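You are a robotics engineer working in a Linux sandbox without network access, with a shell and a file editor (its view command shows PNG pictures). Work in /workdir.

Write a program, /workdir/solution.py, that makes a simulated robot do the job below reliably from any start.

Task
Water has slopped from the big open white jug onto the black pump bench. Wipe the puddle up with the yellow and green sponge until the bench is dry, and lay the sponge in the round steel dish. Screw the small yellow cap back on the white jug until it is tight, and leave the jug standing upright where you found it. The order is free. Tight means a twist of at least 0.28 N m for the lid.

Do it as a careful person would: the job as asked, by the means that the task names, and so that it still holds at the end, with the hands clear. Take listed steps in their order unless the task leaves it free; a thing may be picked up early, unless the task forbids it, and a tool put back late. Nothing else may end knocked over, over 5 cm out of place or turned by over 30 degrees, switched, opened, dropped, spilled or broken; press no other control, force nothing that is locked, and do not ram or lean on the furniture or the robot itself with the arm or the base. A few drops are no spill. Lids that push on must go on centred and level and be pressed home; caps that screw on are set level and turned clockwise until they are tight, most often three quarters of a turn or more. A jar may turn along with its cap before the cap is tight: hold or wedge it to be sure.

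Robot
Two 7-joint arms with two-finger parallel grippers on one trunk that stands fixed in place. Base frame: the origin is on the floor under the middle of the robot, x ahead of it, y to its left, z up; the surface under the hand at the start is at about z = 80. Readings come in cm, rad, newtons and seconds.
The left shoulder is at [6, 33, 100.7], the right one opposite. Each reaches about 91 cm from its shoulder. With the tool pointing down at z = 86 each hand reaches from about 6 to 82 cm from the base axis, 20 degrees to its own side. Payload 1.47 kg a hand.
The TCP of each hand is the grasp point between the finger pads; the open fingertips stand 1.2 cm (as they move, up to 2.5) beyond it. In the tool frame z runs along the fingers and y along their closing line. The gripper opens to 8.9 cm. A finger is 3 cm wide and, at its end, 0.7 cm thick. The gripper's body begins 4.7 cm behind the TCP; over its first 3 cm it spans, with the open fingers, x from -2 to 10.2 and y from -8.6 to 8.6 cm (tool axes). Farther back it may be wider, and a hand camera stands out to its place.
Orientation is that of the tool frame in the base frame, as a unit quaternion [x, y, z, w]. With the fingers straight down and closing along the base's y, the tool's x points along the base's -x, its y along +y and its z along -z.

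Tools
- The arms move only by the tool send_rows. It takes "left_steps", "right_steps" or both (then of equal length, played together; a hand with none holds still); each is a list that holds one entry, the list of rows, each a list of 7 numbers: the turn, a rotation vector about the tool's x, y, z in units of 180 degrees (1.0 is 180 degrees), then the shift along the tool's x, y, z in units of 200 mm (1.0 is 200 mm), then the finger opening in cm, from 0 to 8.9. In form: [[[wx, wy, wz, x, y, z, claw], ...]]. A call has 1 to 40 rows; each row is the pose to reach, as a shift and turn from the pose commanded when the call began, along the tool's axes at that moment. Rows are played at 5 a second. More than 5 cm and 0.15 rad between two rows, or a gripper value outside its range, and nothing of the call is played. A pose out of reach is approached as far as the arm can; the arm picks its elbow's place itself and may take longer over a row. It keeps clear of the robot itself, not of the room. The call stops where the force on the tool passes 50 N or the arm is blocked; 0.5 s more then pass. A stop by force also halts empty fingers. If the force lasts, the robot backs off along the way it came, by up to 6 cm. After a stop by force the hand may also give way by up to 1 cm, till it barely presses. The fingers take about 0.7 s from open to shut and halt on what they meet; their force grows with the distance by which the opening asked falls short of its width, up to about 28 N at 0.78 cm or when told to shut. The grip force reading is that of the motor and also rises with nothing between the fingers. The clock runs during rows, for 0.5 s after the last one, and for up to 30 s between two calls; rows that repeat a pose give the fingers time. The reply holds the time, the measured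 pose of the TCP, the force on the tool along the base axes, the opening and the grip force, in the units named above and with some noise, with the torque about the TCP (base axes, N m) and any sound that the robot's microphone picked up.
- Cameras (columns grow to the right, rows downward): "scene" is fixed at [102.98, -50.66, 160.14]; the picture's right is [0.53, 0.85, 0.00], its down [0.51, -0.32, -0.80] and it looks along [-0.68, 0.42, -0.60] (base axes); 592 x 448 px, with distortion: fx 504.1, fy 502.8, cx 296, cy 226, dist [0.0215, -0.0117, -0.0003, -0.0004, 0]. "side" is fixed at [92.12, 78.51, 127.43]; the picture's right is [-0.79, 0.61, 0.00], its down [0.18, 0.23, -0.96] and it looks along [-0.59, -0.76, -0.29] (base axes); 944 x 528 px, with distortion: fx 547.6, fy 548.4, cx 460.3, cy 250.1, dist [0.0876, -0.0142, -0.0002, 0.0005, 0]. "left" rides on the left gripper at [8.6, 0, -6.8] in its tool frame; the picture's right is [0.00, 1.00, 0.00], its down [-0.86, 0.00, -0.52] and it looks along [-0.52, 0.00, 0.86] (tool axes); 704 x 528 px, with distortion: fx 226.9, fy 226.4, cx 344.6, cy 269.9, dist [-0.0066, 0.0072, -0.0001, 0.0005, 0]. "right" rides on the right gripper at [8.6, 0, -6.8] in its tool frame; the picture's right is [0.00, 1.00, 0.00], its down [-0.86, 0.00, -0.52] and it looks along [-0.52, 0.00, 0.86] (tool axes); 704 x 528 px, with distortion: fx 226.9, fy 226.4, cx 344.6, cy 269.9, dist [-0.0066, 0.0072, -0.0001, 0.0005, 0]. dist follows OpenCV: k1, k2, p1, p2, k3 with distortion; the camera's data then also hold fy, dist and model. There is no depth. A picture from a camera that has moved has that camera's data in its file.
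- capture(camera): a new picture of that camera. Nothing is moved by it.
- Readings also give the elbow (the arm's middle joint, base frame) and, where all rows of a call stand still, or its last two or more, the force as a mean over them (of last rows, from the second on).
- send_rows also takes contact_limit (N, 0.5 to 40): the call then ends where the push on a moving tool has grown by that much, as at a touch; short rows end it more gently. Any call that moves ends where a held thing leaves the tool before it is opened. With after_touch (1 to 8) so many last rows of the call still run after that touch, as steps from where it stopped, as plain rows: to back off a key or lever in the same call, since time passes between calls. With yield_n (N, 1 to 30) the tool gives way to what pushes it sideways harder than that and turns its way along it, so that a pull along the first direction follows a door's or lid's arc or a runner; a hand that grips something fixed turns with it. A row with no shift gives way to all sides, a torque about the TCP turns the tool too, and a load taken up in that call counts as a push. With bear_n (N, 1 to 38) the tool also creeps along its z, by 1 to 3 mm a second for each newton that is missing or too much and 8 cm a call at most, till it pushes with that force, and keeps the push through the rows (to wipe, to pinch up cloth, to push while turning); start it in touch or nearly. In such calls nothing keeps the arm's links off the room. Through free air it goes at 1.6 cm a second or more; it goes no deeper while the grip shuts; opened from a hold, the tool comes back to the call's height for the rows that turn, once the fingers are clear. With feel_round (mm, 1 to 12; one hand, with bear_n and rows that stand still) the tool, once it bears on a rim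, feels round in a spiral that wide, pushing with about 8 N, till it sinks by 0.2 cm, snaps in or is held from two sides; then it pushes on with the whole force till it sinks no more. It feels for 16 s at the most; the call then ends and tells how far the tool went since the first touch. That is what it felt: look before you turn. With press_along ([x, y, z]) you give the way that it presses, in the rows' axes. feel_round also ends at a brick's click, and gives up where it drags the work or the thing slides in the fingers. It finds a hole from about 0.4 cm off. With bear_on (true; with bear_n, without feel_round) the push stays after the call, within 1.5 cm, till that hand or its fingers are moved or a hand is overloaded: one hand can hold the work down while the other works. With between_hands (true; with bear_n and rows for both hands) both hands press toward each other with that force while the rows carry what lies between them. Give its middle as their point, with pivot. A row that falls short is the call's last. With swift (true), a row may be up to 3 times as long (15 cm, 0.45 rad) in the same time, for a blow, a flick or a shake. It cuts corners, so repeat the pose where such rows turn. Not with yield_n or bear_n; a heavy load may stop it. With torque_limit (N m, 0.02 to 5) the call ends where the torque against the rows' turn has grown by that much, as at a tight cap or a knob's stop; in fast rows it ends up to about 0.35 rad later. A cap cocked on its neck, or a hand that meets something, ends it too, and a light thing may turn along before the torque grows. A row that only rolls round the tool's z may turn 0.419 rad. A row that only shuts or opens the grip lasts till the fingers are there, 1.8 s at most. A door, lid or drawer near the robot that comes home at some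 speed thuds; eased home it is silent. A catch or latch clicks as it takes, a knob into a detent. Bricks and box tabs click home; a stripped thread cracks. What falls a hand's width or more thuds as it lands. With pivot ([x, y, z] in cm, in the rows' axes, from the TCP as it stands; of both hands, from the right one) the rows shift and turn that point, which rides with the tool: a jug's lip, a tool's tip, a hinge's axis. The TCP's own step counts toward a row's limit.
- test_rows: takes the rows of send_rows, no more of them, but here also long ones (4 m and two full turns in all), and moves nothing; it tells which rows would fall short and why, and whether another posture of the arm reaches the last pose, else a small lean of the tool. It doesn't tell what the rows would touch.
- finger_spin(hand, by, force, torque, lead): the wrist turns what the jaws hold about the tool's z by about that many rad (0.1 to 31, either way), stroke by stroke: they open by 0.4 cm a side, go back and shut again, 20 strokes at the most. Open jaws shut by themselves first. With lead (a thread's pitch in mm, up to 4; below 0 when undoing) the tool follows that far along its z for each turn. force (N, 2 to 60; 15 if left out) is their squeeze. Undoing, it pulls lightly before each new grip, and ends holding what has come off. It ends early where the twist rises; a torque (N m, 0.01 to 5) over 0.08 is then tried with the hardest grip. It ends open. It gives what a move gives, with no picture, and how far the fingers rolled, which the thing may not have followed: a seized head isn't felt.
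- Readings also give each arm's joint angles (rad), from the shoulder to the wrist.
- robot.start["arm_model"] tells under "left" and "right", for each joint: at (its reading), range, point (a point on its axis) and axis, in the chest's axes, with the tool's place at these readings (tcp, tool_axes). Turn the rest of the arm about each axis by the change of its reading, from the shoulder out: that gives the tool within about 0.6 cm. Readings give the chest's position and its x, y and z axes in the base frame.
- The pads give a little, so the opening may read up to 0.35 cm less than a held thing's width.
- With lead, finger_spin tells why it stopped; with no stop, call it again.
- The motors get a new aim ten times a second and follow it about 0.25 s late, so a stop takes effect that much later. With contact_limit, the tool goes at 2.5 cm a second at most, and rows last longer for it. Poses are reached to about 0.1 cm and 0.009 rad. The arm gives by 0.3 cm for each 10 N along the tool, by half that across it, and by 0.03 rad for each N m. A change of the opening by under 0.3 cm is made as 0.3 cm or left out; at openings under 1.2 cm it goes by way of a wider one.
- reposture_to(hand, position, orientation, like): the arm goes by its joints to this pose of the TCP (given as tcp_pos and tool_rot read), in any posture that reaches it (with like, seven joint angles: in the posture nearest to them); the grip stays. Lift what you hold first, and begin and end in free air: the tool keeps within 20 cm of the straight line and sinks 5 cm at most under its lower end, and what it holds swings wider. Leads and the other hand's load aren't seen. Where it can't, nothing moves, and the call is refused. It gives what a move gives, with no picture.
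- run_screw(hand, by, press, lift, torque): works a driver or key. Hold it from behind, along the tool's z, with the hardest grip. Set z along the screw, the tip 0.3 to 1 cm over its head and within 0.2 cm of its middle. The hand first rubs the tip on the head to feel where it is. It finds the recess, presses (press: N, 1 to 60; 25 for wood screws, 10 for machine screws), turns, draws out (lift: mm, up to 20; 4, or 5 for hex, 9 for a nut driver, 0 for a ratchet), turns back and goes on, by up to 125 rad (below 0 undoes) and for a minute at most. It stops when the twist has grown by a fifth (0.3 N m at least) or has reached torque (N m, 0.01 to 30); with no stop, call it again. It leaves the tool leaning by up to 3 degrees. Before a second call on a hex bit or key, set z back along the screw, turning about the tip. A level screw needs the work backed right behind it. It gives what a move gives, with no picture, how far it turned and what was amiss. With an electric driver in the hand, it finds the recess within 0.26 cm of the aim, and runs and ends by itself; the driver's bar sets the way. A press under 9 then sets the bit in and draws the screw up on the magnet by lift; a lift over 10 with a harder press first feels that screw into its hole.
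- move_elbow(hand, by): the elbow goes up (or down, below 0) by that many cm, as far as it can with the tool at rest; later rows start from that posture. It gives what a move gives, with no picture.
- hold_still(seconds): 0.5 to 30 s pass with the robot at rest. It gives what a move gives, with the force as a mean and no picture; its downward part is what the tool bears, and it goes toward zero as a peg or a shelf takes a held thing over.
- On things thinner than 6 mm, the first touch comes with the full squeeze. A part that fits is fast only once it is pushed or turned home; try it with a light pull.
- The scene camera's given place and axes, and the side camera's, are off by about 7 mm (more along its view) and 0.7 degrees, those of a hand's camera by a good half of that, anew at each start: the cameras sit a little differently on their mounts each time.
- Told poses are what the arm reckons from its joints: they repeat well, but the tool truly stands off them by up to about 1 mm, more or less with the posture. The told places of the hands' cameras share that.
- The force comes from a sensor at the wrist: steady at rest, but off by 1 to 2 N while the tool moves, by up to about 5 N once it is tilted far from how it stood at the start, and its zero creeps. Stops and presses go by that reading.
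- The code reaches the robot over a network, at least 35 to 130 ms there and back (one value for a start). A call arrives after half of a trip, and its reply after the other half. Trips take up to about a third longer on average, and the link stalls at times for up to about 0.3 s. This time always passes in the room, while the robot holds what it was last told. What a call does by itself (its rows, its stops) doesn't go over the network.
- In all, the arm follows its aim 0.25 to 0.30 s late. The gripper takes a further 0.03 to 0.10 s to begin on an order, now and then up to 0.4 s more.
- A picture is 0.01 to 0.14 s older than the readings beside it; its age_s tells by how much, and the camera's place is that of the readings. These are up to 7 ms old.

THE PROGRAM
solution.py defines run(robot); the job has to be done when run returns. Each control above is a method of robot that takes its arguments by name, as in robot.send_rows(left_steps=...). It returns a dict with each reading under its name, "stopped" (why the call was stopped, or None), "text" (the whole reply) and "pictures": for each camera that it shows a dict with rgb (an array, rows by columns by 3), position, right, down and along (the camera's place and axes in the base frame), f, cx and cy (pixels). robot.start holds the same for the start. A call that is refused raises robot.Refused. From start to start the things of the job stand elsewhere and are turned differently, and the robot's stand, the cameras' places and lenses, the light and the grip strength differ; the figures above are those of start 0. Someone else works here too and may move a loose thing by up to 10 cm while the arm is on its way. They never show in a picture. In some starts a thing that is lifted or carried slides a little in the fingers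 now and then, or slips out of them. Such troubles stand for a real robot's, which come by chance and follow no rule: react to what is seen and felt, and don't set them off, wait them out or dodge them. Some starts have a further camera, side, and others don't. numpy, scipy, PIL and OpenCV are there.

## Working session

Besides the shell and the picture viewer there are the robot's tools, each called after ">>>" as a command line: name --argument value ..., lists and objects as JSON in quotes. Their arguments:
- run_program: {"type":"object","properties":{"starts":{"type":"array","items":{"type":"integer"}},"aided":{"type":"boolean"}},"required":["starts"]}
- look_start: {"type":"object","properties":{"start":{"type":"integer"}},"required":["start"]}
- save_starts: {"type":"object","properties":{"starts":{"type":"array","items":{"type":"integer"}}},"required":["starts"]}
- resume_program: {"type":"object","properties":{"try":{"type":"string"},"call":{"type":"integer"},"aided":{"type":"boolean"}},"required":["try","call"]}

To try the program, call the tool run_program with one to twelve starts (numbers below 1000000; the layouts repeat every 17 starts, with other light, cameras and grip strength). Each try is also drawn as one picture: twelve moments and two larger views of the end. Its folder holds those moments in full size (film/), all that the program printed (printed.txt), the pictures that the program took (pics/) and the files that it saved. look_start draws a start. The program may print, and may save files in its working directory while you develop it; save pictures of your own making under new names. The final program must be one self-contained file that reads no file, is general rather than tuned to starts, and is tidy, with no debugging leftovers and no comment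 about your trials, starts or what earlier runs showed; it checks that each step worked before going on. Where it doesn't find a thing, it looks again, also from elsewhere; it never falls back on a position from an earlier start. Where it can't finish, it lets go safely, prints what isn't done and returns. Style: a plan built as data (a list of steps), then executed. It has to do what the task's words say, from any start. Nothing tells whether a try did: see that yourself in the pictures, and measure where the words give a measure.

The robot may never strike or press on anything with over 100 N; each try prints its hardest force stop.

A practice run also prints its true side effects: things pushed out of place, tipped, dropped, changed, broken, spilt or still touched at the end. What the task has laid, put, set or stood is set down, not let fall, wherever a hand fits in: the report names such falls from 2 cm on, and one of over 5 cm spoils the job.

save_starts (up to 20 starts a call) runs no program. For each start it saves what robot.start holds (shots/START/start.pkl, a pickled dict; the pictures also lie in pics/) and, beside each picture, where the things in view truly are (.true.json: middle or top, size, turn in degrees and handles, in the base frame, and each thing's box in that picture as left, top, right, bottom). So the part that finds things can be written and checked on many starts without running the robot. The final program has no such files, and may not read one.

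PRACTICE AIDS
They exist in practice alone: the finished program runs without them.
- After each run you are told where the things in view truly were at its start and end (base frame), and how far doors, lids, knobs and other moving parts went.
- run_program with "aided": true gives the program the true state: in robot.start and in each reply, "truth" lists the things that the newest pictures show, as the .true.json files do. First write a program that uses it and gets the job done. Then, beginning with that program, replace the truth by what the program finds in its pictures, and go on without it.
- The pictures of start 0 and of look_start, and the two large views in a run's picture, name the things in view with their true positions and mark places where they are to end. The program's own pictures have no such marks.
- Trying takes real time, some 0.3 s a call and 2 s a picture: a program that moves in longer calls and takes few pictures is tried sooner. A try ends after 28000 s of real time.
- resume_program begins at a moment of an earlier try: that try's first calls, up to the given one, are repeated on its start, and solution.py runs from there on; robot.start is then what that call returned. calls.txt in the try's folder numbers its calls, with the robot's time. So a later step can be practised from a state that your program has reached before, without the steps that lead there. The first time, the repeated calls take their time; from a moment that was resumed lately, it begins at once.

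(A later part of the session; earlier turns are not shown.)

```bash
cd /workdir && cat dev/p_cal.py dev/p_hand.py
```

```text
# ---------------------------------------------------------------- measuring from close by

def bench_matches(first, second, centre):
    """Rays of two views that meet the same specks of the bench's pattern."""
    grid, patch, search = Grid(centre, 22, 0.1), 18, 16
    images, usable = [], True
    for view in (first, second):
        rgb, seen = view.top(grid)
        light = brightness(rgb)
        images.append(grid.blur(light, 0.12) - grid.blur(light, 0.7))
        usable = usable & seen & (grid.blur(light, 0.6) < 0.65)
    usable = ndimage.minimum_filter(usable, 2 * patch + 7)
    edge, pairs = patch + search, []
    for i in range(edge, len(usable) - edge, patch):
        for j in range(edge, len(usable) - edge, patch):
            if not usable[i, j]:
                continue
            fit = cv2.matchTemplate(images[1][i - edge:i + edge + 1, j - edge:j + edge + 1],
                                    images[0][i - patch:i + patch + 1, j - patch:j + patch + 1],
                                    cv2.TM_CCOEFF_NORMED)
            a, b = np.unravel_index(np.argmax(fit), fit.shape)
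            if fit[a, b] > 0.6 and 0 < a < 2 * search and 0 < b < 2 * search:
                fine = [(low - high) / (2 * (low - 2 * top + high) - 1e-9)
                        for low, top, high in (fit[a - 1:a + 2, b], fit[a, b - 1:b + 2])]
                pairs.append([grid.xy[i, j], grid.xy[i, j] + (np.add([a, b], fine) - search) * grid.step])
    if not pairs:
        return np.zeros((0, 3)), np.zeros((0, 3))
    points = at_height(np.array(pairs), BENCH_Z)
    return first.rays(first.project(points[:, 0])[0]), second.rays(second.project(points[:, 1])[0])


def fit_mount(views, centre, mount):
    """The hand camera's mounting error that makes its views of the bench agree."""
    for view in views:
        view.set_mount(mount)
    matches = [(a, b, *bench_matches(a, b, centre)) for a, b in combinations(views, 2)]

    def gaps(guess):
        for view in views:
            view.set_mount(guess)
        return np.concatenate([a.hit(rays_a, BENCH_Z) - b.hit(rays_b, BENCH_Z) for a, b, rays_a, rays_b in matches])

    fitted = mount
    for tolerance in (1.0, 0.3, 0.1, 0.05):
        weight = 1 / np.sqrt(1 + np.sum(gaps(fitted) ** 2, axis=1, keepdims=True) / tolerance ** 2)
        fitted = least_squares(lambda guess: np.append(weight * gaps(guess) / 0.15, guess / MOUNT_ERROR), fitted,
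                               x_scale=MOUNT_ERROR).x
    if np.sum(np.linalg.norm(gaps(fitted), axis=1) < 0.1) >= 30:
        mount = fitted
    for view in views:
        view.set_mount(mount)
    return mount


def fit_ring(view, measure, centre, radius, heights, span):
    """Middle and radius of a round outline across which the measure falls, and the share of it that was found.

    heights(ways) gives the height over the bench at which the outline runs in each direction.
    """
    ways = circle(72)
    for reach in (span, span / 2):
        along = np.linspace(-reach, reach, 61)
        spokes = centre + (radius + along[:, None]) * ways[:, None]
        colours, seen = view.sample(at_height(spokes, BENCH_Z + np.reshape(heights(ways), (-1, 1))))
        fall = -ndimage.gaussian_filter1d(measure(colours), 2.5, axis=1, order=1, mode="nearest")
        offsets, strength = along[fall.argmax(axis=1)], fall.max(axis=1) * seen.all(axis=1)
        weight = np.clip(strength / (np.percentile(strength, 70) + 1e-9), 0, 1)
        terms, change = at_height(ways, 1.0), np.zeros(3)
        for tolerance in reach * np.array([0.6, 0.3, 0.15, 0.1, 0.1]):
            trust = weight / np.sqrt(1 + ((offsets - terms @ change) / tolerance) ** 2)
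            change = np.linalg.lstsq(terms * trust[:, None], offsets * trust, rcond=None)[0]
        centre, radius = centre + change[:2], radius + change[2]
    return centre, radius, np.mean((np.abs(offsets - terms @ change) < 0.15 * span) & (weight > 0.2))


def find_mouth(view, near):
    """Middle of the jug's open mouth, a dark disc in the white, or None."""
    grid = Grid(near, 14, 0.1)
    rgb, seen = view.top(grid, MOUTH_HEIGHT)
    light = grid.blur(brightness(rgb), 0.1)
    white = grid.ring_mean(light > 0.6, MOUTH_RADIUS + 0.15, MOUTH_RADIUS + 0.7)
    centre, score = grid.peak(ring_contrast(grid, -light, MOUTH_RADIUS, 0.35, 0.3) * white * seen)
    centre, radius, found = fit_ring(view, lambda colours: -brightness(colours), centre, MOUTH_RADIUS,
                                     lambda ways: MOUTH_HEIGHT, 0.45)
    note("mouth", centre, score, radius, found)
    return centre if score > 0.6 and found > 0.55 and abs(radius - MOUTH_RADIUS) < 0.4 else None


def find_mouth_past_cap(view, mouth):
    """Middle of the mouth from the arc that the held cap leaves in view; None unless that is at the expected place."""
    ways = heading(np.arctan2(*(view.place[:2] - mouth)[::-1]) + np.linspace(-1.2, 1.2, 25))
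    along = np.linspace(-0.8, 0.8, 65)
    colours, _ = view.sample(at_height(mouth + (MOUTH_RADIUS + along[:, None]) * ways[:, None], BENCH_Z + MOUTH_HEIGHT))
    rise = ndimage.gaussian_filter1d(brightness(colours), 3, axis=1, order=1, mode="nearest")
    fit = least_squares(lambda shift: ways @ shift - along[rise.argmax(axis=1)], [0, 0], loss="soft_l1", f_scale=0.05)
    note("arc", fit.x, np.median(np.abs(fit.fun)), np.median(rise.max(axis=1)))
    clear = np.median(np.abs(fit.fun)) < 0.06 and np.median(rise.max(axis=1)) > 0.012
    return mouth + fit.x if clear and np.linalg.norm(fit.x) < 0.5 else None


def find_jug_yaw(views, centre):
    """The turn at which the jug's body stays within the white in all views."""
    yaws, ways = np.arange(0, np.pi, 0.04), circle(40)
    outline = ways / np.sum((ways / (JUG_HALF + 0.3)) ** 6, axis=1, keepdims=True) ** (1 / 6)
    points = np.array([[at_height(centre + turned(outline, yaw), BENCH_Z + height) for height in (2, 7, 12, 16)]
                       for yaw in yaws])
    dark = 0
    for view in views:
        colours, seen = view.sample(points)
        dark = dark + ((brightness(colours) < 0.55) & seen).sum(axis=(1, 2))
    return yaws[np.argmin(ndimage.gaussian_filter1d(dark.astype(float), 3, mode="wrap"))]


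def find_cap(view, near, rim_z=BENCH_Z):
    """Middle of the cap as it lies flat with its lower edge at this height, or None."""
    floor = rim_z - BENCH_Z
    rough = spot_cap([view], Grid(near, 16, 0.2), floor)
    if rough is None:
        return None
    away = rough - view.place[:2]
    centre, radius, found = fit_ring(view, lambda colours: np.minimum(yellow_part(colours), 1.0), rough, CAP_RADIUS,
                                     lambda ways: floor + (CAP_HEIGHT - 0.1) * (ways @ away > -CAP_RADIUS), 0.7)
    note("cap", centre, radius, found)
    return centre if found > 0.6 and -0.25 < radius - CAP_RADIUS < (0.2 if floor else 0.4) else None


def is_upside_down(view, cap):
    """The cap's open side shows a bright rim round a darker inside."""
    radii = np.arange(1.6, 2.33, 0.05)
    light = brightness(view.sample(at_height(cap + radii[:, None, None] * circle(48), BENCH_Z + CAP_HEIGHT))[0])
    rim_over_inside = np.median(light[radii > 2.02].max(axis=0) - light[radii < 1.92].mean(axis=0))
    note("hollow", rim_over_inside)
    return rim_over_inside > 0.27


def find_held_cap(view, place, axes, lean):
    """The middle of the held cap's rim in the tool's axes and the lean at which the cap is level, or None.

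    The cap was grasped at the given lean, but may have slid or tipped between the pads since.
    """
    grasp = grasp_pose(np.zeros(2), CAP_TIP_HEIGHT, 0.0, lean)
    usual = np.append(-grasp[:3] @ tool_axes(grasp), lean)
    rims = np.concatenate([at_height(radius * circle(60), height) for radius, height in
                           ((CAP_RADIUS, 0.0), (CAP_RADIUS, CAP_HEIGHT - 0.15), (CAP_RADIUS - 0.15, CAP_HEIGHT))])
    yellow = np.sqrt(np.maximum(yellow_part(view.rgb), 0) + 0.3)
    ways, along, normals = circle(96), np.arange(25, 75, 0.25), circle(180).T
    ways = ways[np.abs(ways[:, 1]) > 0.6]  # the fingers hide the cap's sides

    def outline(guess):
        return view.project(place + (rims @ tool_axes(np.append(grasp[:4], guess[3])) + guess[:3]) @ axes.T)[0]

    def misfit(guess, edge):
        return np.append((edge @ normals - (outline(guess) @ normals).max(axis=0)).max(axis=1), 40 * (guess[3] - lean))

    def fit_from(guess):
        middle = outline(guess).mean(axis=0)
        spokes = cv2.remap(yellow, (middle + along[:, None] * ways[:, None]).astype(np.float32), None, cv2.INTER_LINEAR)
        edge = middle + ways * along[ndimage.gaussian_filter1d(spokes, 4, order=1).argmin(axis=1), None]
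        return least_squares(misfit, guess, loss="soft_l1", f_scale=0.4, args=(edge,))

    fit = min((fit_from(usual + [0, 0, slide, 0]) for slide in (1, 0, -1, -2, -3)), key=lambda fit: fit.cost)
    error, change = np.median(np.abs(fit.fun)), np.abs(fit.x - usual)
    note("held", fit.x - usual, error)
    in_place = error < 1.5 and np.all(change < [0.35, 0.35, 0.35, 0.08])
    slid = error < 0.45 and np.all(change < [1.8, 0.6, 3.5, 0.4])
    return (fit.x[:3], fit.x[3]) if in_place or slid else None


def find_held_sponge(view, place, axes):
    """How far the sponge's middle lies from the TCP along the tool's x, or None."""
    along = np.arange(-9, 9, 0.1)
    strip = at_height(np.stack(np.meshgrid(along, np.linspace(-1, 1, 9), indexing="ij"), axis=-1), 1.2)
    green = greenness(view.sample(place + strip @ axes.T)[0].mean(axis=1)) > 0.12
    ends = along[ndimage.binary_opening(green, iterations=3)]
    note("held sponge", ends[[0, -1]] if len(ends) else 0)
    return ends[-1] - SPONGE_HALF[0] if len(ends) > 40 else None


def find_sponge(view, near):
    """Middle and long axis of the sponge's green top and the height of what it lies on, or None.

    The height follows from how wide the sponge looks.
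    """
    grid = Grid(near, 18, 0.15)
    rgb, seen = view.top(grid, SPONGE_HEIGHT)
    rgb = grid.blur(rgb, 0.15)
    green = rgb[..., 1] - (rgb[..., 0] + np.maximum(rgb[..., 0], rgb[..., 2])) / 2
    labels, count = ndimage.label(ndimage.binary_opening((greenness(rgb) > 0.12) & seen, iterations=2))
    best, least = None, 2.2
    for label in range(1, count + 1):
        patch = labels == label
        if patch.sum() * grid.step ** 2 < 30:
            continue
        cells = grid.xy[patch & (green > 0.5 * np.median(green[patch]))]
        centre, size, degrees = cv2.minAreaRect(cells.astype(np.float32))
        scale = 2 * SPONGE_HALF[1] / min(size)
        floor = (1 - scale) * (view.place[2] - BENCH_Z - SPONGE_HEIGHT)
        misfit = abs(scale * max(size) - 2 * SPONGE_HALF[0])
        note("sponge", centre, size, degrees, floor, misfit)
        if misfit < least and -2 < floor < 6:
            centre = view.place[:2] + scale * (centre - view.place[:2])
            best, least = (centre, np.radians(degrees + 90 * (size[1] > size[0])), floor), misfit
    return best


def find_dish(view, near):
    """Middle of the dish's rim, or None."""
    fits = [fit_ring(view, lambda colours: np.minimum(brightness(colours), 1.0), rough, DISH_RADIUS,
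                     lambda ways: DISH_HEIGHT, 0.9)
            for rough in (near, spot_dish([view], Grid(near, 16, 0.25), 0.35)) if rough is not None]
    centre, radius, found = max(fits, key=lambda fit: fit[2])
    note("dish", centre, radius, found)
    return centre if found > 0.5 and abs(radius - DISH_RADIUS) < 0.45 else None


def find_puddle(view, near):
    """The places that the puddle covers, or None."""
    grid = Grid(near, 14, 0.2)
    centre = spot_puddle([view], grid)
    if centre is None:
        return None
    rgb, seen = view.top(grid)
    labels, _ = ndimage.label(ndimage.binary_opening(looks_wet(grid.blur(rgb, 0.25)) & seen, iterations=3))
    core = labels[(np.linalg.norm(grid.xy - centre, axis=-1) < 2) & (labels > 0)]
    return grid.xy[labels == np.bincount(core).argmax()] if len(core) else None


def find_clutter(view, near, within=22):
    """Places on the bench that are taken by something."""
    grid = Grid(near, within, 0.3)
    rgb, seen = view.top(grid, 1.0)
    rgb = grid.blur(rgb, 0.2)
    taken = (brightness(rgb) > 0.9) | (np.ptp(rgb, axis=-1) > 0.35 * rgb.max(axis=-1) + 0.1)
    return grid.xy[ndimage.binary_opening(taken & seen, np.ones((2, 2)))]


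def find_remains(view, puddle):
    """Places in and round the wiped puddle that still look wet or glint."""
    grid = Grid(puddle.mean(axis=0), 14, 0.15)
    rgb, seen = view.top(grid)
    rgb = grid.blur(rgb, 0.15)
    within = cKDTree(puddle).query(grid.xy)[0] < 1.5
    glint = (brightness(rgb) > 1.0) & (rgb[..., 2] > rgb[..., 0])
    note("remains", [(m & within).sum() * grid.step ** 2 for m in (looks_wet(rgb), glint, ~seen)])
    return grid.xy[ndimage.binary_opening((looks_wet(rgb) | glint | ~seen) & within, iterations=2)]


# ---------------------------------------------------------------- moving

class Trouble(Exception):
    """A step did not work out."""


class Link:
    """The robot and its newest readings."""

    def __init__(self, robot):
        self.robot, self.readings = robot, dict(robot.start)

    def call(self, control, **arguments):
        try:
            reply = getattr(self.robot, control)(**arguments)
        except self.robot.Refused as refusal:
            raise Trouble(f"{control} was refused: {refusal}") from refusal
        self.readings.update(reply)
        return reply

    def picture(self, camera):
        return self.call("capture", camera=camera)["pictures"][camera]


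class Hand:
    """One arm with its gripper and camera."""

    WRIST_RANGE = 2.75

    def __init__(self, link, name):
        self.link, self.name = link, name
        self.side = 1 if name == "left" else -1
        self.shoulder = SHOULDER * [1, self.side]
        self.arm = Arm(link.readings["arm_model"][name], link.readings["chest position"], self.side)
        self.opening = OPEN
        self.mount = np.zeros(6)

    def read(self, name):
        return np.array(self.link.readings[f"{self.name}_{name}"], float)

    @property
    def place(self):
        return self.read("tcp_pos")

    @property
    def axes(self):
        return Rotation.from_quat(self.read("tool_rot")).as_matrix()

    @property
    def pose(self):
        """The measured pose, with the yaw counted on past a half turn as the wrist joint goes."""
        place, axes = self.place, self.axes
        near = self.middle_yaw(place) + self.side * self.read("joint angles")[6]
        yaw = near + wrap(np.arctan2(-axes[0, 1], axes[1, 1]) - near)
        return make_pose(place, place[2], yaw, np.arctan2(axes[2, 0], -axes[2, 2]))

    # ---- what the arm can do

    def middle_yaw(self, place):
        """The yaw at which the wrist joint is in the middle of its range."""
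        away = place[..., :2] - self.shoulder
        return np.arctan2(away[..., 1], away[..., 0]) + self.side * np.pi

    def home_yaw(self, place):
        """The usable yaw that brings the camera nearest to the robot."""
        return self.middle_yaw(place) - self.side * self.WRIST_RANGE

    def ceiling(self, poses):
        """The greatest height to which the arm can raise these poses."""
        lean = poses[..., 4]
        wrist = poses[..., :2] + WRIST_HEIGHT * np.sin(lean)[..., None] * heading(poses[..., 3])
        out = np.linalg.norm(wrist - self.shoulder, axis=-1) - 7.6
        return 98.7 - WRIST_HEIGHT * np.cos(lean) + np.sqrt(np.maximum(64 ** 2 - out ** 2, 0))

    def drawn_in(self, pose, z):
        """The pose, drawn toward the shoulder until the arm can raise it to this height."""
        while self.ceiling(pose) < z:
            pose = shifted(pose, 0.005 * (self.shoulder - pose[:2]))
        return pose

    def reachable(self, poses):
        """Those of the poses that the arm can take and lift a thing from, with their yaws counted its way."""
        poses = np.array(poses)
        middle = self.middle_yaw(poses)
        turn = wrap(poses[:, 3] - middle)
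        poses[:, 3] = middle + turn
        return poses[(np.abs(turn) < self.WRIST_RANGE + 1e-6) & (self.ceiling(poses) >= LOW_Z)]

    def usual_joints(self, pose):
        """Rough joint angles for this pose with the elbow up."""
        middle = self.middle_yaw(pose)
        return [np.pi - self.side * middle, 0.4, 0.0, 1.9, 0.0, 0.9, self.side * (pose[3] - middle)]

    def has_elbow_up(self):
        joints = self.read("joint angles")
        return abs(joints[2]) < 1.6 and -0.7 < joints[4] < 1.15

    def gap(self, pose, jug):
        """The least gap to the jug that hand and forearm may have in this pose."""
        gap = jug.gap(*self.arm.hand_balls(pose))
        if not 0 < gap < 25:
            return gap
        postures = [self.arm.solve(pose, swing, self.usual_joints(pose)) for swing in Arm.SWINGS]
        return min(gap, min((jug.gap(*self.arm.forearm_balls(joints)) for joints in postures if joints is not None),
                            default=-np.inf))

    # ---- doing it

    def send(self, moves, **options):
        """Play rows of turn and shift with the present opening; returns why the robot stopped early, or None."""
        rows = [[*map(float, move), float(self.opening)] for move in moves]
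        return self.link.call("send_rows", **{f"{self.name}_steps": [rows]}, **options)["stopped"]

    def play(self, poses, rest=0, **options):
        """Go through the poses and rest in the last; returns why the robot stopped early, or None."""
        poses = np.vstack([poses, np.tile(poses[-1], (rest, 1))])
        for part in np.array_split(poses, (len(poses) + 39) // 40):
            turns = Rotation.from_matrix(self.axes.T @ tool_axes(part)).as_rotvec()
            stopped = self.send(np.hstack([turns / np.pi, (part[:, :3] - self.place) @ self.axes / 20]), **options)
            if stopped:
                return stopped
        return None

    def follow(self, poses):
        """A move through free air."""
        stopped = self.play(poses, rest=2)
        if not stopped and np.linalg.norm(self.place - poses[-1, :3]) > 0.5:
            stopped = self.play(spread([self.pose, poses[-1]], 2.0), rest=2)
        if stopped or np.linalg.norm(self.place - poses[-1, :3]) > 1.0:
            raise Trouble(f"the {self.name} hand did not reach {np.round(poses[-1, :3], 1)}: {stopped}")

    def move(self, pose, step=3.0):
        self.follow(spread([self.pose, pose], step))

    def rise(self, z):
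        pose = self.pose
        height = min(z, self.ceiling(pose)) - pose[2]
        if height > 0.3:
            self.move(raised(pose, height))

    def bring_elbow_up(self):
        self.link.call("reposture_to", hand=self.name, position=self.place.tolist(),
                       orientation=self.read("tool_rot").tolist(), like=list(map(float, self.usual_joints(self.pose))))

    def lower(self, pose, force, step=0.4):
        """Feel the way to this pose; returns whether something was touched."""
        return self.play(spread([self.pose, pose], step), rest=1, contact_limit=force) is not None

    def roll(self, angle, **options):
        """Turn clockwise about the fingers' axis and rest; returns why the robot stopped early, or None."""
        count = int(np.ceil(abs(angle) / 0.14))
        return self.send([[0, 0, angle / np.pi * min(k / count, 1), 0, 0, 0] for k in range(1, count + 4)], **options)

    def hold(self, **options):
        return self.send(np.zeros((3, 6)), **options)

    def grip(self, opening):
        self.opening = opening
        self.hold()

    def look(self):
        return View(self.link.picture(self.name), True, self.mount)

    def calibrate(self, views, centre):
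        self.mount = fit_mount(views, centre, self.mount)
        note("mount", self.name, self.mount)
```

```bash
cd /workdir && cat dev/p_bench.py dev/p_wipe.py dev/p_dbg.py dev/x.sh; ls
```

```text
# ---------------------------------------------------------------- the bench

class Bench:
    """Where the things are, and how the hands get to them."""

    PARKS = {"left": (30, 38, 122), "right": (28, -40, 124)}
    LOOKOUTS = (((38, 14, 124), (38, -22, 124)), ((46, 42, 118), (36, -64, 120)),
                ((52, 16, 114), (61, -38, 115)), ((34, -4, 118), (32, -50, 118)))

    def __init__(self, robot):
        self.link = Link(robot)
        self.left, self.right = Hand(self.link, "left"), Hand(self.link, "right")
        views = [View(robot.start["pictures"][name], name != "scene") for name in ("left", "right", "scene")]
        self.places = {name: spot(views) for name, spot in SPOTTERS.items()}
        self.jug = Jug(self.places["jug"])
        self.lookouts = {name: cycle(self.LOOKOUTS) for name in SPOTTERS}

    # ---- knowing where things are

    def place_of(self, name):
        """Where a thing was last seen; if it is lost, it is looked for from several places."""
        for _ in self.LOOKOUTS:
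            if self.places[name] is not None:
                break
            for hand in (self.left, self.right):
                self.park(hand)
            views = [View(self.link.picture("scene"), False)]
            for hand, place in zip((self.left, self.right), np.array(next(self.lookouts[name]), float)):
                self.travel(hand, make_pose(place, place[2], hand.home_yaw(place)), over=HIGH_Z)
                views.append(hand.look())
                self.park(hand)
            self.places[name] = SPOTTERS[name](views)
            note("looked for", name, self.places[name])
        if self.places[name] is None:
            raise Trouble(f"the {name} is nowhere to be seen")
        return self.places[name]

    def found(self, name, place):
        """Note and return the place at which a close look found a thing; None makes it lost."""
        self.places[name] = place
        if place is None:
            raise Trouble(f"the {name} is not to be seen where it was")
        return place

    # ---- getting about

    def best_pose(self, hand, poses, liked_yaw, merit=lambda pose: 0.0):
        """The pose that best joins room to the jug, upright fingers, the liked yaw and merit; None if none will do."""
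        def appeal(pose):
            return merit(pose) - 0.1 * abs(pose[3] - liked_yaw) - 4 * abs(pose[4]) - 0.5 * np.sign(abs(pose[4]))

        best, most = None, -np.inf
        for pose in sorted(hand.reachable(poses), key=appeal, reverse=True):
            if appeal(pose) < most:
                break
            gap = hand.gap(pose, self.jug)
            worth = appeal(pose) + 2 * min(gap - 2.5, 0)
            if gap > 0.5 and worth > most:
                best, most = pose, worth
        return best

    def travel(self, hand, goal, over=LOW_Z, step=4.0):
        """Up, across and down, by the lowest way that keeps clear of the jug."""
        def gap(poses):
            return self.jug.gap(*hand.arm.hand_balls(np.array(poses)))

        start, goal = hand.pose, raised(goal, min(hand.ceiling(goal) - goal[2], 0))
        for height in (min(over + 14 * max(abs(start[4]), abs(goal[4])), HIGH_Z), HIGH_Z):
            up, above = (raised(pose, max(min(height, hand.ceiling(pose)) - pose[2], 0)) for pose in (start, goal))
            ways = [[], [np.append(above[:3], up[3:])], [np.append(up[:3], above[3:])]]
            if height == HIGH_Z:
                ways += [[hand.drawn_in(pose, height) for pose in (up, above)]]
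                ways += [[hand.drawn_in(shifted(pose, 12 * way), pose[2])] for pose in (above, up) for way in circle(8)]
            for between in ways:
                across = spread([up, *between, above], step if min(up[2], above[2]) >= height else 0.7 * step)
                across[:, 2] = np.minimum(np.maximum(across[:, 2], height), hand.ceiling(across))
                if across[:, 2].min() > LOW_Z - 3.5 and gap(across) > np.clip(gap([up, above]) - 0.2, 0.3, 2.5):
                    return hand.follow(spread([start, up, *across, goal], step + 0.5))
        raise Trouble(f"the {hand.name} hand has no clear way past the jug")

    def park_pose(self, hand):
        place = np.array(self.PARKS[hand.name], float)
        return make_pose(place, place[2], hand.home_yaw(place))

    def is_parked(self, hand):
        return np.linalg.norm(hand.place - self.park_pose(hand)[:3]) < 3

    def park(self, hand):
        if not self.is_parked(hand):
            self.travel(hand, self.park_pose(hand), over=HIGH_Z)

    def make_way_for(self, hand):
        self.park(self.left if hand is self.right else self.right)

    def survey(self, hand, name, turn):
        """A picture from above of the place where a thing was last seen, if possible at this turn of the wrist."""
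        place = self.place_of(name)
        self.make_way_for(hand)
        pose = self.best_pose(hand, [grasp_pose(place, BENCH_Z + 0.5, yaw, lean) for yaw in YAWS for lean in LEANS],
                              hand.middle_yaw(place) + turn)
        if pose is None:
            self.places[name] = None
            raise Trouble(f"the {name} is out of reach")
        self.travel(hand, raised(pose, 21))
        note("posture", hand.read("joint angles"), hand.read("elbow"))
        if not hand.has_elbow_up():
            self.travel(hand, hand.drawn_in(make_pose(place, NECK_Z + 15, pose[3]), NECK_Z + 18), over=HIGH_Z)
            hand.bring_elbow_up()
            note("repostured", hand.read("joint angles"), hand.read("elbow"), hand.link.readings["clock"])
            self.travel(hand, raised(pose, 21))
            note("posture", hand.read("joint angles"), hand.read("elbow"))
        return hand.look()


# ---------------------------------------------------------------- wiping

class Wiping:
    """The left hand's work."""

    SQUEEZE, PUSH = 4.6, 5.0
    TOUCH_Z = BENCH_Z + SPONGE_TIP_HEIGHT + FINGER_LENGTH

    def __init__(self, bench):
        self.bench, self.hand = bench, bench.left
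        self.puddle = self.wet = self.clutter = self.source = None
        self.dry = self.laid = False

    def knows_puddle(self):
        return self.puddle is not None

    def sponge_offset(self):
        """How far along the tool's x the held sponge's middle lies, or None if the fingers are empty."""
        hand = self.hand
        return find_held_sponge(hand.look(), hand.place, hand.axes) if hand.opening == self.SQUEEZE else None

    def holds_sponge(self):
        return self.sponge_offset() is not None

    def with_sponge_at(self, xy, z, yaw, offset):
        return self.hand.drawn_in(make_pose(xy + offset * heading(yaw), z, yaw), z)

    def outline_puddle(self):
        bench, hand, views = self.bench, self.hand, []
        near = bench.place_of("puddle")
        bench.make_way_for(hand)
        for z, turn, aside in ((BENCH_Z + 30, 0.0, -6.0), (BENCH_Z + 18, 0.9, 2.0)):
            yaw = hand.home_yaw(near) + turn
            bench.travel(hand, hand.drawn_in(make_pose(near + aside * heading(yaw), z, yaw), z))
            views.append(hand.look())
        hand.calibrate(views, near)
        puddle = find_puddle(views[-1], near)
        centre = bench.found("puddle", None if puddle is None else puddle.mean(axis=0))
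        clutter, sponge = find_clutter(views[0], centre), bench.places["sponge"]
        clutter = clutter[cKDTree(puddle).query(clutter)[0] > 1.5]
        self.clutter = clutter if sponge is None else clutter[np.linalg.norm(clutter - sponge, axis=1) > 7]
        self.puddle = self.wet = puddle
        note("puddle", centre, len(puddle) * 0.04)

    def grasp_for(self, sponge, along, floor=0.0):
        """The upright pose in which to take the sponge across its width, or None."""
        poses = [grasp_pose(sponge, BENCH_Z + max(floor, SPONGE_TIP_HEIGHT), yaw) for yaw in (along, along + np.pi)]
        return self.bench.best_pose(self.hand, poses, self.hand.home_yaw(sponge))

    def slide_sponge(self, sponge, along, clutter):
        """Draw the sponge by its top, in the puddle's general direction, to where it can be grasped."""
        bench, hand = self.bench, self.hand
        clutter = clutter[box_distance(clutter, sponge, along, SPONGE_HALF) > 1.6]
        toward = np.arctan2(*(bench.place_of("puddle") - sponge)[::-1])
        shifts = [length * way for length in (4, 6, 8, 11, 14) for way in heading(toward + np.linspace(-1.2, 1.2, 9))]

        def cost(shift):
            swept = box_distance(clutter, sponge + np.linspace(0.3, 1, 4)[:, None, None] * shift, along, SPONGE_HALF)
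            return np.linalg.norm(shift) - shift @ heading(toward) / 4 - 3 * swept.min(initial=1.0)

        for shift in sorted(shifts, key=cost):
            if all(self.grasp_for(sponge + share * shift, along) is not None for share in (0.6, 1.0)):
                break
        else:
            raise Trouble("there is no place to which to draw the sponge")
        poses = [grasp_pose(sponge, BENCH_Z + SPONGE_HEIGHT - 0.5, yaw, lean) for yaw in YAWS for lean in LEANS]
        press = bench.best_pose(hand, poses, hand.pose[3])
        if press is None:
            raise Trouble("the sponge is out of reach")
        note("slide", shift, press)
        hand.opening = 3.0
        bench.travel(hand, raised(press, 2.5))
        hand.lower(raised(press, -0.8), 4)
        hand.move(shifted(hand.pose, shift), 1.0)
        hand.rise(LOW_Z)
        bench.places["sponge"] = sponge + shift

    def pick_sponge(self):
        bench, hand = self.bench, self.hand
        hand.opening = OPEN
        view = bench.survey(hand, "sponge", -hand.WRIST_RANGE)
        for _ in range(5):
            sponge, along, floor = find_sponge(view, bench.places["sponge"]) or (None, None, None)
            grasp = self.grasp_for(bench.found("sponge", sponge), along, floor)
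            if grasp is None:
                self.slide_sponge(sponge, along, find_clutter(view, sponge))
                hand.opening = OPEN
                view = bench.survey(hand, "sponge", -hand.WRIST_RANGE)
            elif np.all(np.abs(hand.pose - raised(grasp, 7)) < [1.5, 1.5, 1.5, 0.2, 0.1]):
                break
            else:
                bench.travel(hand, raised(grasp, 7), over=grasp[2] + 7)
                view = hand.look()
        else:
            raise Trouble("the sponge does not stay in one place")
        note("sponge grasp", grasp, hand.gap(grasp, bench.jug))
        hand.move(raised(grasp, 2.8))
        if hand.lower(grasp, 4) and hand.place[2] > grasp[2] + 1.0:
            raise Trouble("the fingers met something on the way down to the sponge")
        hand.grip(self.SQUEEZE)
        note("width", hand.read("gripper_width"), hand.read("gripper_force"), hand.place, hand.read("joint angles"))
        self.source, bench.places["sponge"] = grasp, None
        hand.rise(LOW_Z)

    def strokes(self, yaw):
        """Corners of a path that sweeps the sponge's long side over all that is wet, twice."""
        local = turned(self.wet, -yaw)
        middle, half = (local.max(axis=0) + local.min(axis=0)) / 2, np.ptp(local, axis=0) / 2
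        half = np.maximum(half - [3.0, 0.0], [0.3, 2.5])
        corners = turned(middle + half * np.array([[-1, -1], [-1, 1], [1, 1], [1, -1]]), yaw)
        nearest = np.linalg.norm(corners - self.hand.shoulder, axis=1).argmin()
        return corners[(nearest + np.arange(9)) % 4]

    def look_past_sponge(self, place, z):
        """A picture from over a place, with the held sponge to one side of it."""
        hand = self.hand
        pose = self.bench.best_pose(hand, [make_pose(place + 7 * heading(yaw), z, yaw) for yaw in YAWS], hand.pose[3],
                                    lambda pose: min(hand.ceiling(pose) - z, 0))
        if pose is None:
            raise Trouble("there is no pose from which to look")
        self.bench.travel(hand, pose, step=3.0)
        return hand.look()

    def wipe(self):
        bench, hand = self.bench, self.hand
        centre = self.wet.mean(axis=0)

        def room(pose):
            half = np.abs(turned(self.wet - centre, -pose[3])).max(axis=0) + [1.5, 5.0]
            return box_distance(self.clutter, centre, pose[3], half).min(initial=2.0)

        poses = [make_pose(centre, self.TOUCH_Z, yaw) for yaw in YAWS]
        pose = bench.best_pose(hand, poses, hand.home_yaw(centre), room)
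        if pose is None:
            raise Trouble("the puddle is out of reach")
        yaw, corners = pose[3], self.strokes(pose[3])
        note("wipe yaw", yaw, room(pose))
        bench.travel(hand, make_pose(corners[0], self.TOUCH_Z + 4, yaw), step=3.0)
        offset = self.sponge_offset()
        if offset is None:
            raise Trouble("the sponge is not in the fingers")
        hand.move(self.with_sponge_at(corners[0], self.TOUCH_Z + 2, yaw, offset))
        hand.lower(self.with_sponge_at(corners[0], self.TOUCH_Z - 0.4, yaw, offset), 3, step=0.3)
        note("touch", hand.place)
        for corner in corners[1:]:
            stroke = spread([hand.pose, self.with_sponge_at(corner, hand.place[2], yaw, offset)], 1.0)
            stopped = hand.play(stroke, bear_n=self.PUSH)
            note("wipe", hand.place, hand.read("contact_force"))
            if stopped:
                raise Trouble(f"the stroke was stopped: {stopped}")
        remains = find_remains(self.look_past_sponge(self.puddle.mean(axis=0), BENCH_Z + 16), self.puddle)
        self.dry = len(remains) == 0
        if not self.dry:
            self.wet = remains
            raise Trouble("the bench is not dry yet")

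    def lay_sponge(self):
        bench, hand = self.bench, self.hand
        dish = bench.place_of("dish")
        dish = bench.found("dish", find_dish(self.look_past_sponge(dish, BENCH_Z + 22), dish))
        for _ in range(3):
            bench.travel(hand, make_pose(dish, BENCH_Z + 13, hand.home_yaw(dish)), step=3.0)
            view = hand.look()
            aim, dish = dish, bench.found("dish", find_dish(view, dish))
            if np.linalg.norm(dish - aim) < 1.5:
                break
        else:
            raise Trouble("the dish does not stay in one place")
        offset, yaw = find_held_sponge(view, hand.place, hand.axes), hand.pose[3]
        if offset is None:
            raise Trouble("the sponge is not in the fingers")
        hand.move(self.with_sponge_at(dish, self.TOUCH_Z + DISH_HEIGHT + 1.5, yaw, offset))
        hand.lower(self.with_sponge_at(dish, self.TOUCH_Z + DISH_FLOOR - 0.5, yaw, offset), 2.5)
        note("dish touch", hand.place)
        if hand.place[2] > self.TOUCH_Z + DISH_HEIGHT - 0.5:
            raise Trouble("the sponge met the dish's rim")
        hand.grip(7.5)
        hand.rise(BENCH_Z + 20)
        view = hand.look()
        sponge, _, floor = find_sponge(view, dish) or (None, None, None)
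        off_centre = np.linalg.norm(bench.found("sponge", sponge) - bench.found("dish", find_dish(view, dish)))
        self.laid = off_centre < 2.0 and floor < DISH_FLOOR + 1.2
        if not self.laid:
            raise Trouble("the sponge does not lie flat in the middle of the dish")

    def put_sponge_back(self):
        self.bench.travel(self.hand, raised(self.source, 3), step=3.0)
        self.hand.lower(raised(self.source, -0.4), 2.5)
        self.hand.grip(7.5)


import builtins, time as _time
_LOG = open("log.txt", "w")
def note(*a):
    np.set_printoptions(precision=3, suppress=True, linewidth=220)
    builtins.print(*[x if isinstance(x, str) or x is None else np.round(np.asarray(x, float), 3) for x in a], file=_LOG, flush=True)
def print(*a):
    builtins.print(*a); builtins.print(*a, file=_LOG, flush=True)
_call = Link.call
_count = [0]
_last = {}
def call(self, control, **arguments):
    reply = _call(self, control, **arguments)
    _count[0] += 1
    if control == "capture":
        T = [(t["name"][:6], t["centre"], t.get("yaw"), t.get("tilt")) for t in reply.get("truth", []) if t["name"] in ("lid", "sponge", "water jug", "steel parts dish")]
        new = [t for t in T if _last.get(t[0]) != t]
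        _last.update({t[0]: t for t in T})
        h = arguments["camera"]
        inh = []
        if h in ("left", "right"):
            p = np.array(self.readings[h + "_tcp_pos"]); A = Rotation.from_quat(self.readings[h + "_tool_rot"]).as_matrix()
            for t in T:
                if t[0] in ("lid", "sponge") and np.linalg.norm(p - t[1]) < 4:
                    inh = ["INHAND", np.round((t[1] - p) @ A, 2).tolist(), t[3]]
                    new = [n for n in new if n is not t]
        builtins.print(f"  [{_count[0]}] pic {h}", self.readings.get(h + "_tcp_pos"), *new, *inh, file=_LOG, flush=True)
    else:
        extra = [l for l in reply["text"].splitlines() if "sound" in l.lower() or "hear" in l.lower() or "feel_round" in arguments and not l.startswith(("left", "right", "chest", "clock"))]
        if reply["stopped"] or extra:
            builtins.print(f"  [{_count[0]}] t={reply['clock']}", str(reply["stopped"]).split(";")[0][:150], *extra, file=_LOG, flush=True)
    return reply
Link.call = call
#!/bin/sh
# build with an experiment file that overrides run()
cd /workdir; ./build.sh >/dev/null; cat dev/$1 >> solution.py; python -m py_compile solution.py
__pycache__
build.sh
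dev
dev_bak1
dev_bak2
dev_bak3
dev_bak4
pics
runs
shots
solution.py
start0
summ.py
```

```bash
cd /workdir && cp -r dev dev_bak5 && ls runs | tail -15 && ls runs/029* | head -40
```

```text
028_start1012
028_start1013
028_start1014
029_start101
029_start103
029_start74
029_start76
029_start81
029_start84
029_start86
029_start88
029_start89
029_start91
029_start93
029_start98
runs/029_start101:
calls.txt
film
film.png
log.txt
pics
printed.txt
solution.py

runs/029_start103:
calls.txt
film
film.png
log.txt
pics
printed.txt
solution.py

runs/029_start74:
calls.txt
film
film.png
log.txt
pics
printed.txt
solution.py

runs/029_start76:
calls.txt
film
film.png
log.txt
pics
printed.txt
solution.py

runs/029_start81:
calls.txt
film
film.png
```

```bash
cd /workdir && for s in 84 101 86 76; do echo "=== $s"; sed -n '/DROPPED/,$p' runs/029_start$s/log.txt | cut -c1-220 | head -48; ls runs/029_start$s/pics | grep png | tr '\n' ' ' | cut -c1-600; echo; done
```

```text
=== 84
DROPPED row 11.0 13.0 [ 41.56 -38.41 112.18]
The fingers are empty: the right hand did not reach [ 41.6 -38.3 112.2]: the held thing left the tool (emulated).
  [22] pic right [41.73, -38.68, 114.03] ('lid', [41.9, -38.6, 107.2], 100.0, 17)
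cap [ 42.248 -38.851] 2.533 0.736
cap [ 42.248 -38.851] 2.533 0.736
== screw the cap tight on the jug 43.9
  [24] pic right [41.62, -38.76, 114.02]
cap [ 42.223 -38.877] 2.533 0.694
cap [ 42.223 -38.877] 2.533 0.694
on neck [ 42.223 -38.877] [ 0.565 -0.187]
  [26] pic right [42.21, -38.8, 114.05]
cap [ 42.197 -38.849] 2.53 0.792
cap [ 42.197 -38.849] 2.53 0.792
on neck [ 42.197 -38.849] [-0.026  0.028]
Trouble while trying to screw the cap tight on the jug: the fingers are not on the cap.
== screw the cap tight on the jug 54.4
  [33] pic right [42.19, -38.85, 113.97] ('lid', [41.9, -38.6, 107.2], 101.0, 17)
cap [ 42.208 -38.839] 2.543 0.764
cap [ 42.208 -38.839] 2.543 0.764
on neck [ 42.208 -38.839] [-0.015  0.038]
Trouble while trying to screw the cap tight on the jug: the fingers are not on the cap.
== screw the cap tight on the jug 64.2
  [40] pic right [42.23, -38.83, 113.97]
cap [ 42.219 -38.836] 2.544 0.806
cap [ 42.219 -38.836] 2.544 0.806
on neck [ 42.219 -38.836] [-0.004  0.041]
Trouble while trying to screw the cap tight on the jug: the fingers are not on the cap.
== screw the cap tight on the jug 73.5
  [47] pic right [42.2, -38.86, 114.0]
cap [ 42.218 -38.853] 2.539 0.736
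cap [ 42.218 -38.853] 2.539 0.736
on neck [ 42.218 -38.853] [-0.006  0.024]
Trouble while trying to screw the cap tight on the jug: the fingers are not on the cap.
== screw the cap tight on the jug 83.3
  [54] pic right [42.24, -38.83, 114.05]
cap [ 42.183 -38.829] 2.541 0.736
cap [ 42.183 -38.829] 2.541 0.736
on neck [ 42.183 -38.829] [-0.041  0.048]
Trouble while trying to screw the cap tight on the jug: the fingers are not on the cap.
== screw the cap tight on the jug 92.8
  [61] pic right [42.18, -38.88, 114.07]
cap [ 42.216 -38.848] 2.543 0.764
cap [ 42.216 -38.848] 2.543 0.764
on neck [ 42.216 -38.848] [-0.008  0.029]
Trouble while trying to screw the cap tight on the jug: the fingers are not on the cap.
== screw the cap tight on the jug 102.5
  [68] pic right [42.15, -38.91, 114.1] ('lid', [41.9, -38.6, 107.2], 100.0, 17)
cap [ 42.198 -38.828] 2.544 0.722
000_left.png 000_right.png 000_scene.png 000_side.png 004_right.png 006_right.png 009_right.png 012_right.png 014_right.png 028_right.png 030_right.png 033_right.png 041_right.png 050_right.png 059_right.png 067_right.png 076_right.png 085_right.png 093_right.png 

=== 101
DROPPED row 10.0 13.0 [ 41.5  -38.57 112.06]
The fingers are empty: the right hand did not reach [ 41.6 -38.6 112. ]: the held thing left the tool (emulated).
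  [24] pic right [41.6, -38.82, 114.07] ('lid', [40.7, -39.4, 107.1], 101.0, 39)
cap [ 41.159 -39.638] 2.487 0.694
cap [ 41.159 -39.638] 2.487 0.694
== screw the cap tight on the jug 44.7
  [26] pic right [41.6, -38.81, 114.07]
cap [ 41.148 -39.644] 2.487 0.681
cap [ 41.148 -39.644] 2.487 0.681
on neck [ 41.148 -39.644] [-0.427 -0.851]
  [28] pic right [41.1, -39.61, 113.94]
cap [ 41.168 -39.589] 2.505 0.653
cap [ 41.168 -39.589] 2.505 0.653
on neck [ 41.168 -39.589] [0.02  0.055]
Trouble while trying to screw the cap tight on the jug: the fingers are not on the cap.
== screw the cap tight on the jug 60.6
  [36] pic right [41.16, -39.66, 114.01] ('water ', [41.5, -38.7, 93.4], 102.0, 0) ('lid', [40.8, -39.2, 107.2], 98.0, 34)
cap [ 41.229 -39.43 ] 2.528 0.667
cap [ 41.229 -39.43 ] 2.528 0.667
on neck [ 41.229 -39.43 ] [0.081 0.214]
Trouble while trying to screw the cap tight on the jug: the fingers are not on the cap.
== screw the cap tight on the jug 77.6
  [44] pic right [41.11, -39.7, 114.09] ('lid', [40.9, -39.1, 107.2], 96.0, 31)
cap [ 41.277 -39.36 ] 2.538 0.653
cap [ 41.277 -39.36 ] 2.538 0.653
on neck [ 41.277 -39.36 ] [0.128 0.284]
Trouble while trying to screw the cap tight on the jug: the fingers are not on the cap.
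== screw the cap tight on the jug 90.8
  [52] pic right [41.21, -39.6, 114.11] ('lid', [41.0, -39.0, 107.2], 94.0, 26)
cap [ 41.395 -39.268] 2.54 0.653
cap [ 41.395 -39.268] 2.54 0.653
on neck [ 41.395 -39.268] [0.247 0.376]
Trouble while trying to screw the cap tight on the jug: the fingers are not on the cap.
== screw the cap tight on the jug 100.8
  [60] pic right [41.16, -39.67, 114.05] ('lid', [40.9, -39.0, 107.2], 94.0, 27)
cap [ 41.378 -39.275] 2.536 0.625
cap [ 41.378 -39.275] 2.536 0.625
on neck [ 41.378 -39.275] [0.23  0.369]
Trouble while trying to screw the cap tight on the jug: the fingers are not on the cap.
== screw the cap tight on the jug 111.5
  [68] pic right [41.2, -39.59, 114.03]
cap [ 41.389 -39.278] 2.542 0.653
cap [ 41.389 -39.278] 2.542 0.653
on neck [ 41.389 -39.278] [0.241 0.366]
Trouble while trying to screw the cap tight on the jug: the fingers are not on the cap.
== screw the cap tight on the jug 122.7
  [76] pic right [41.14, -39.62, 114.03]
cap [ 41.383 -39.298] 2.545 0.639
000_left.png 000_right.png 000_scene.png 000_side.png 004_right.png 006_right.png 009_right.png 011_right.png 014_right.png 016_right.png 030_right.png 033_right.png 035_right.png 046_right.png 056_right.png 066_right.png 076_right.png 085_right.png 095_right.png 104_right.png 

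=== 86
DROPPED row 9.0 13.0 [ 46.86 -31.06 112.06]
The fingers are empty: the right hand did not reach [ 47.  -31.1 112. ]: the held thing left the tool (emulated).
  [24] pic right [47.05, -31.32, 114.05] ('sponge', [42.0, -4.5, 81.6], None, None) ('lid', [50.3, -4.9, 82.4], -143.0, 90)
Trouble while trying to set the cap on the neck: the cap is not on the neck.
== pick up the cap 45.1
  [26] pic scene None
  [28] pic left [38.1, 14.03, 123.98]
  [31] pic right [38.03, -22.0, 123.94]
looked for cap [50.4 -4.8]
posture [-0.155  0.227  0.819  1.639 -0.171  1.351 -0.187] [ 16.58 -30.8  128.4 ]
  [34] pic right [50.39, -4.77, 103.66]
cap [49.93  -5.187] 2.513 0.333
Trouble while trying to pick up the cap: the cap is not to be seen where it was.
== pick up the cap 62.8
  [37] pic scene None
  [39] pic left [46.04, 42.07, 117.96]
  [42] pic right [36.11, -64.01, 120.05]
looked for cap [49.2 -4.4]
posture [-1.429 -0.414  1.773  1.66   0.419  1.408  0.461] [  9.29 -19.58 127.11]
repostured [ 0.583  0.106  0.005  1.171 -0.003  1.868  0.763] [ 12.89 -28.39 129.29] 86.3
posture [ 0.567  0.133  0.019  1.681 -0.002  1.328  0.761] [ 13.59 -28.   129.1 ]
  [48] pic right [49.2, -4.41, 103.7]
cap [49.86  -4.729] 2.545 0.292
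Trouble while trying to pick up the cap: the cap is not to be seen where it was.
== pick up the cap 90.3
  [51] pic scene None
  [53] pic left [51.93, 15.98, 114.02]
  [56] pic right [61.05, -37.95, 115.12]
looked for cap [50.4 -4.8]
posture [ 0.351  0.168  0.239  1.637 -0.035  1.346  1.988] [ 14.91 -28.4  128.7 ]
  [59] pic right [50.31, -4.71, 103.86]
cap [50.487 -4.487] 2.298 0.236
Trouble while trying to pick up the cap: the cap is not to be seen where it was.
== pick up the cap 115.6
  [62] pic scene None
  [64] pic left [34.03, -3.98, 118.12]
  [67] pic right [32.03, -49.98, 118.04]
looked for cap [50.4 -4.4]
posture [ 1.065  0.199 -0.553  1.623  0.108  1.351 -2.822] [ 13.3 -25.4 128.5]
  [70] pic right [50.5, -4.34, 103.9]
cap [50.705 -4.954] 2.522 0.375
Trouble while trying to pick up the cap: the cap is not to be seen where it was.
== pick up the cap 138.6
  [73] pic scene None
  [75] pic left [38.02, 13.99, 123.92]
  [78] pic right [38.03, -21.98, 123.94]
looked for cap [50.4 -4.8]
posture [ 0.937  0.175 -0.414  1.642  0.073  1.337 -1.925] [ 13.51 -26.29 128.69]
000_left.png 000_right.png 000_scene.png 000_side.png 004_right.png 006_right.png 009_right.png 011_right.png 014_right.png 016_right.png 030_right.png 033_scene.png 035_left.png 039_right.png 043_right.png 047_scene.png 049_left.png 053_right.png 061_right.png 065_scene.png 067_left.png 071_right.png 076_right.png 080_scene.png 082_left.png 086_right.png 090_right.png 093_scene.png 095_left.png 098_right.png 102_right.png 106_scene.png 108_left.png 111_right.png 115_right.png 118_scene.png 120_left.png 123_right.png 127_right.png 131_scene.png 133_left.png 136_right.png 140_right.png 143_scen

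=== 76
DROPPED row 11.0 16.0 [ 53.42 -31.66 112.17]
The fingers are empty: the right hand did not reach [ 53.3 -31.6 112. ]: the held thing left the tool (emulated).
  [24] pic right [53.22, -31.77, 114.03]
Trouble while trying to set the cap on the neck: the cap is not on the neck.
== pick up the cap 46.9
  [26] pic scene None
  [28] pic left [37.99, 14.01, 124.11]
  [31] pic right [38.1, -22.05, 124.0]
looked for cap None
  [33] pic scene None
  [35] pic left [46.02, 42.13, 118.07]
  [38] pic right [35.88, -64.08, 120.02]
looked for cap None
  [40] pic scene None
  [42] pic left [52.02, 16.03, 113.95]
  [45] pic right [60.99, -37.91, 114.99]
looked for cap None
  [47] pic scene None
  [49] pic left [34.01, -4.0, 118.03]
  [52] pic right [31.94, -50.03, 117.95]
looked for cap None
Trouble while trying to pick up the cap: the cap is nowhere to be seen.
== pick up the cap 90.1
  [54] pic scene None
  [56] pic left [38.03, 13.97, 124.03]
  [59] pic right [38.01, -21.95, 123.94]
looked for cap None
  [61] pic scene None
  [63] pic left [46.02, 41.99, 117.94]
  [66] pic right [35.93, -64.09, 119.92]
looked for cap None
  [68] pic scene None
  [70] pic left [52.03, 16.01, 113.97]
  [73] pic right [61.05, -37.88, 114.84]
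looked for cap None
  [75] pic scene None
  [77] pic left [34.16, -3.97, 117.88]
  [80] pic right [31.99, -49.99, 117.95]
looked for cap None
Trouble while trying to pick up the cap: the cap is nowhere to be seen.
== pick up the cap 130.8
  [82] pic scene None
  [84] pic left [38.04, 13.99, 123.93]
  [87] pic right [37.99, -21.93, 124.0]
looked for cap None
  [89] pic scene None
  [91] pic left [46.04, 42.02, 118.02]
  [94] pic right [35.91, -64.11, 120.05]
000_left.png 000_right.png 000_scene.png 000_side.png 004_right.png 006_right.png 009_right.png 011_right.png 014_right.png 016_right.png 031_right.png 033_scene.png 035_left.png 039_right.png 041_scene.png 043_left.png 047_right.png 049_scene.png 051_left.png 055_right.png 058_scene.png 060_left.png 064_right.png 066_scene.png 068_left.png 072_right.png 074_scene.png 076_left.png 080_right.png 082_scene.png 084_left.png 088_right.png 090_scene.png 092_left.png 096_right.png 098_scene.png 100_left.png 104_right.png 106_scene.png 108_left.png 111_right.png 114_scene.png 116_left.png 120_right.p
```

```bash
cd /workdir && python - <<'E'
from PIL import Image
ims=[Image.open(p) for p in ["runs/029_start84/pics/028_right.png","runs/029_start101/pics/030_right.png","runs/029_start86/pics/043_right.png","runs/029_start86/pics/061_right.png"]]
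W=Image.new("RGB",(1408,1056))
for i,im in enumerate(ims):
    im=im.crop((172,120,524,384)).resize((704,528),Image.LANCZOS)
    W.paste(im,((i%2)*704,(i//2)*528))
W.save("/tmp/a.png")
E
ls runs/029_start86/pics | head -30; cat runs/029_start86/pics/043_right.json | head -40; cat dev/ed.py; ls dev
```

```text
000_left.json
000_left.png
000_right.json
000_right.png
000_scene.json
000_scene.png
000_side.json
000_side.png
004_right.json
004_right.png
006_right.json
006_right.png
009_right.json
009_right.png
011_right.json
011_right.png
014_right.json
014_right.png
016_right.json
016_right.png
030_right.json
030_right.png
033_scene.json
033_scene.png
035_left.json
035_left.png
039_right.json
039_right.png
043_right.json
043_right.png
{"position": [55.91, 1.81, 110.41], "right": [0.7679, -0.6405, 0.0048], "down": [-0.5496, -0.6551, 0.5185], "along": [-0.329, -0.4008, -0.8551], "f": 226.9, "cx": 344.6, "cy": 269.9, "fy": 226.4, "dist": [-0.0066, 0.0072, -0.0001, 0.0005, 0], "model": "radial", "age_s": 0.04}def sub(path, old, new, count=1):
    s = open(path).read()
    assert s.count(old) >= 1, (path, old)
    assert count != 1 or s.count(old) == 1, (path, old, s.count(old))
    open(path, 'w').write(s.replace(old, new))
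def between(path, start, end, new):
    s = open(path).read()
    i = s.index(start); j = s.index(end, i) if end else len(s)
    open(path, 'w').write(s[:i] + new + s[j:])
common.py
data.py
dry.py
ds.py
e1.py
e10.py
e11.py
e12.py
e13.py
e14.py
e15.py
e2.py
e3.py
e4.py
e5.py
e6.py
e7.py
e8.py
e9.py
ed.py
final_v1.py
lib0.py
load.py
mock.py
mont.py
p_arm.py
p_bench.py
p_cal.py
p_cal_old.py
p_cap.py
p_dbg.py
p_geo.py
p_hand.py
p_head.py
p_job.py
p_see.py
p_wipe.py
sm.py
t1.py
t10.py
t11.py
t12.py
t13.py
t14.py
t15.py
t16.py
t17.py
t18.py
t19.py
t2.py
t20.py
t21.py
t22.py
t23.py
t24.py
t25.py
t26.py
t27.py
t28.py
t29.py
t3.py
t30.py
t31.py
t32.py
t33.py
t34.py
t35.py
t4.py
t40.py
t41.py
t5.py
t6.py
t7.py
t8.py
t9.py
v.png
x.sh
```

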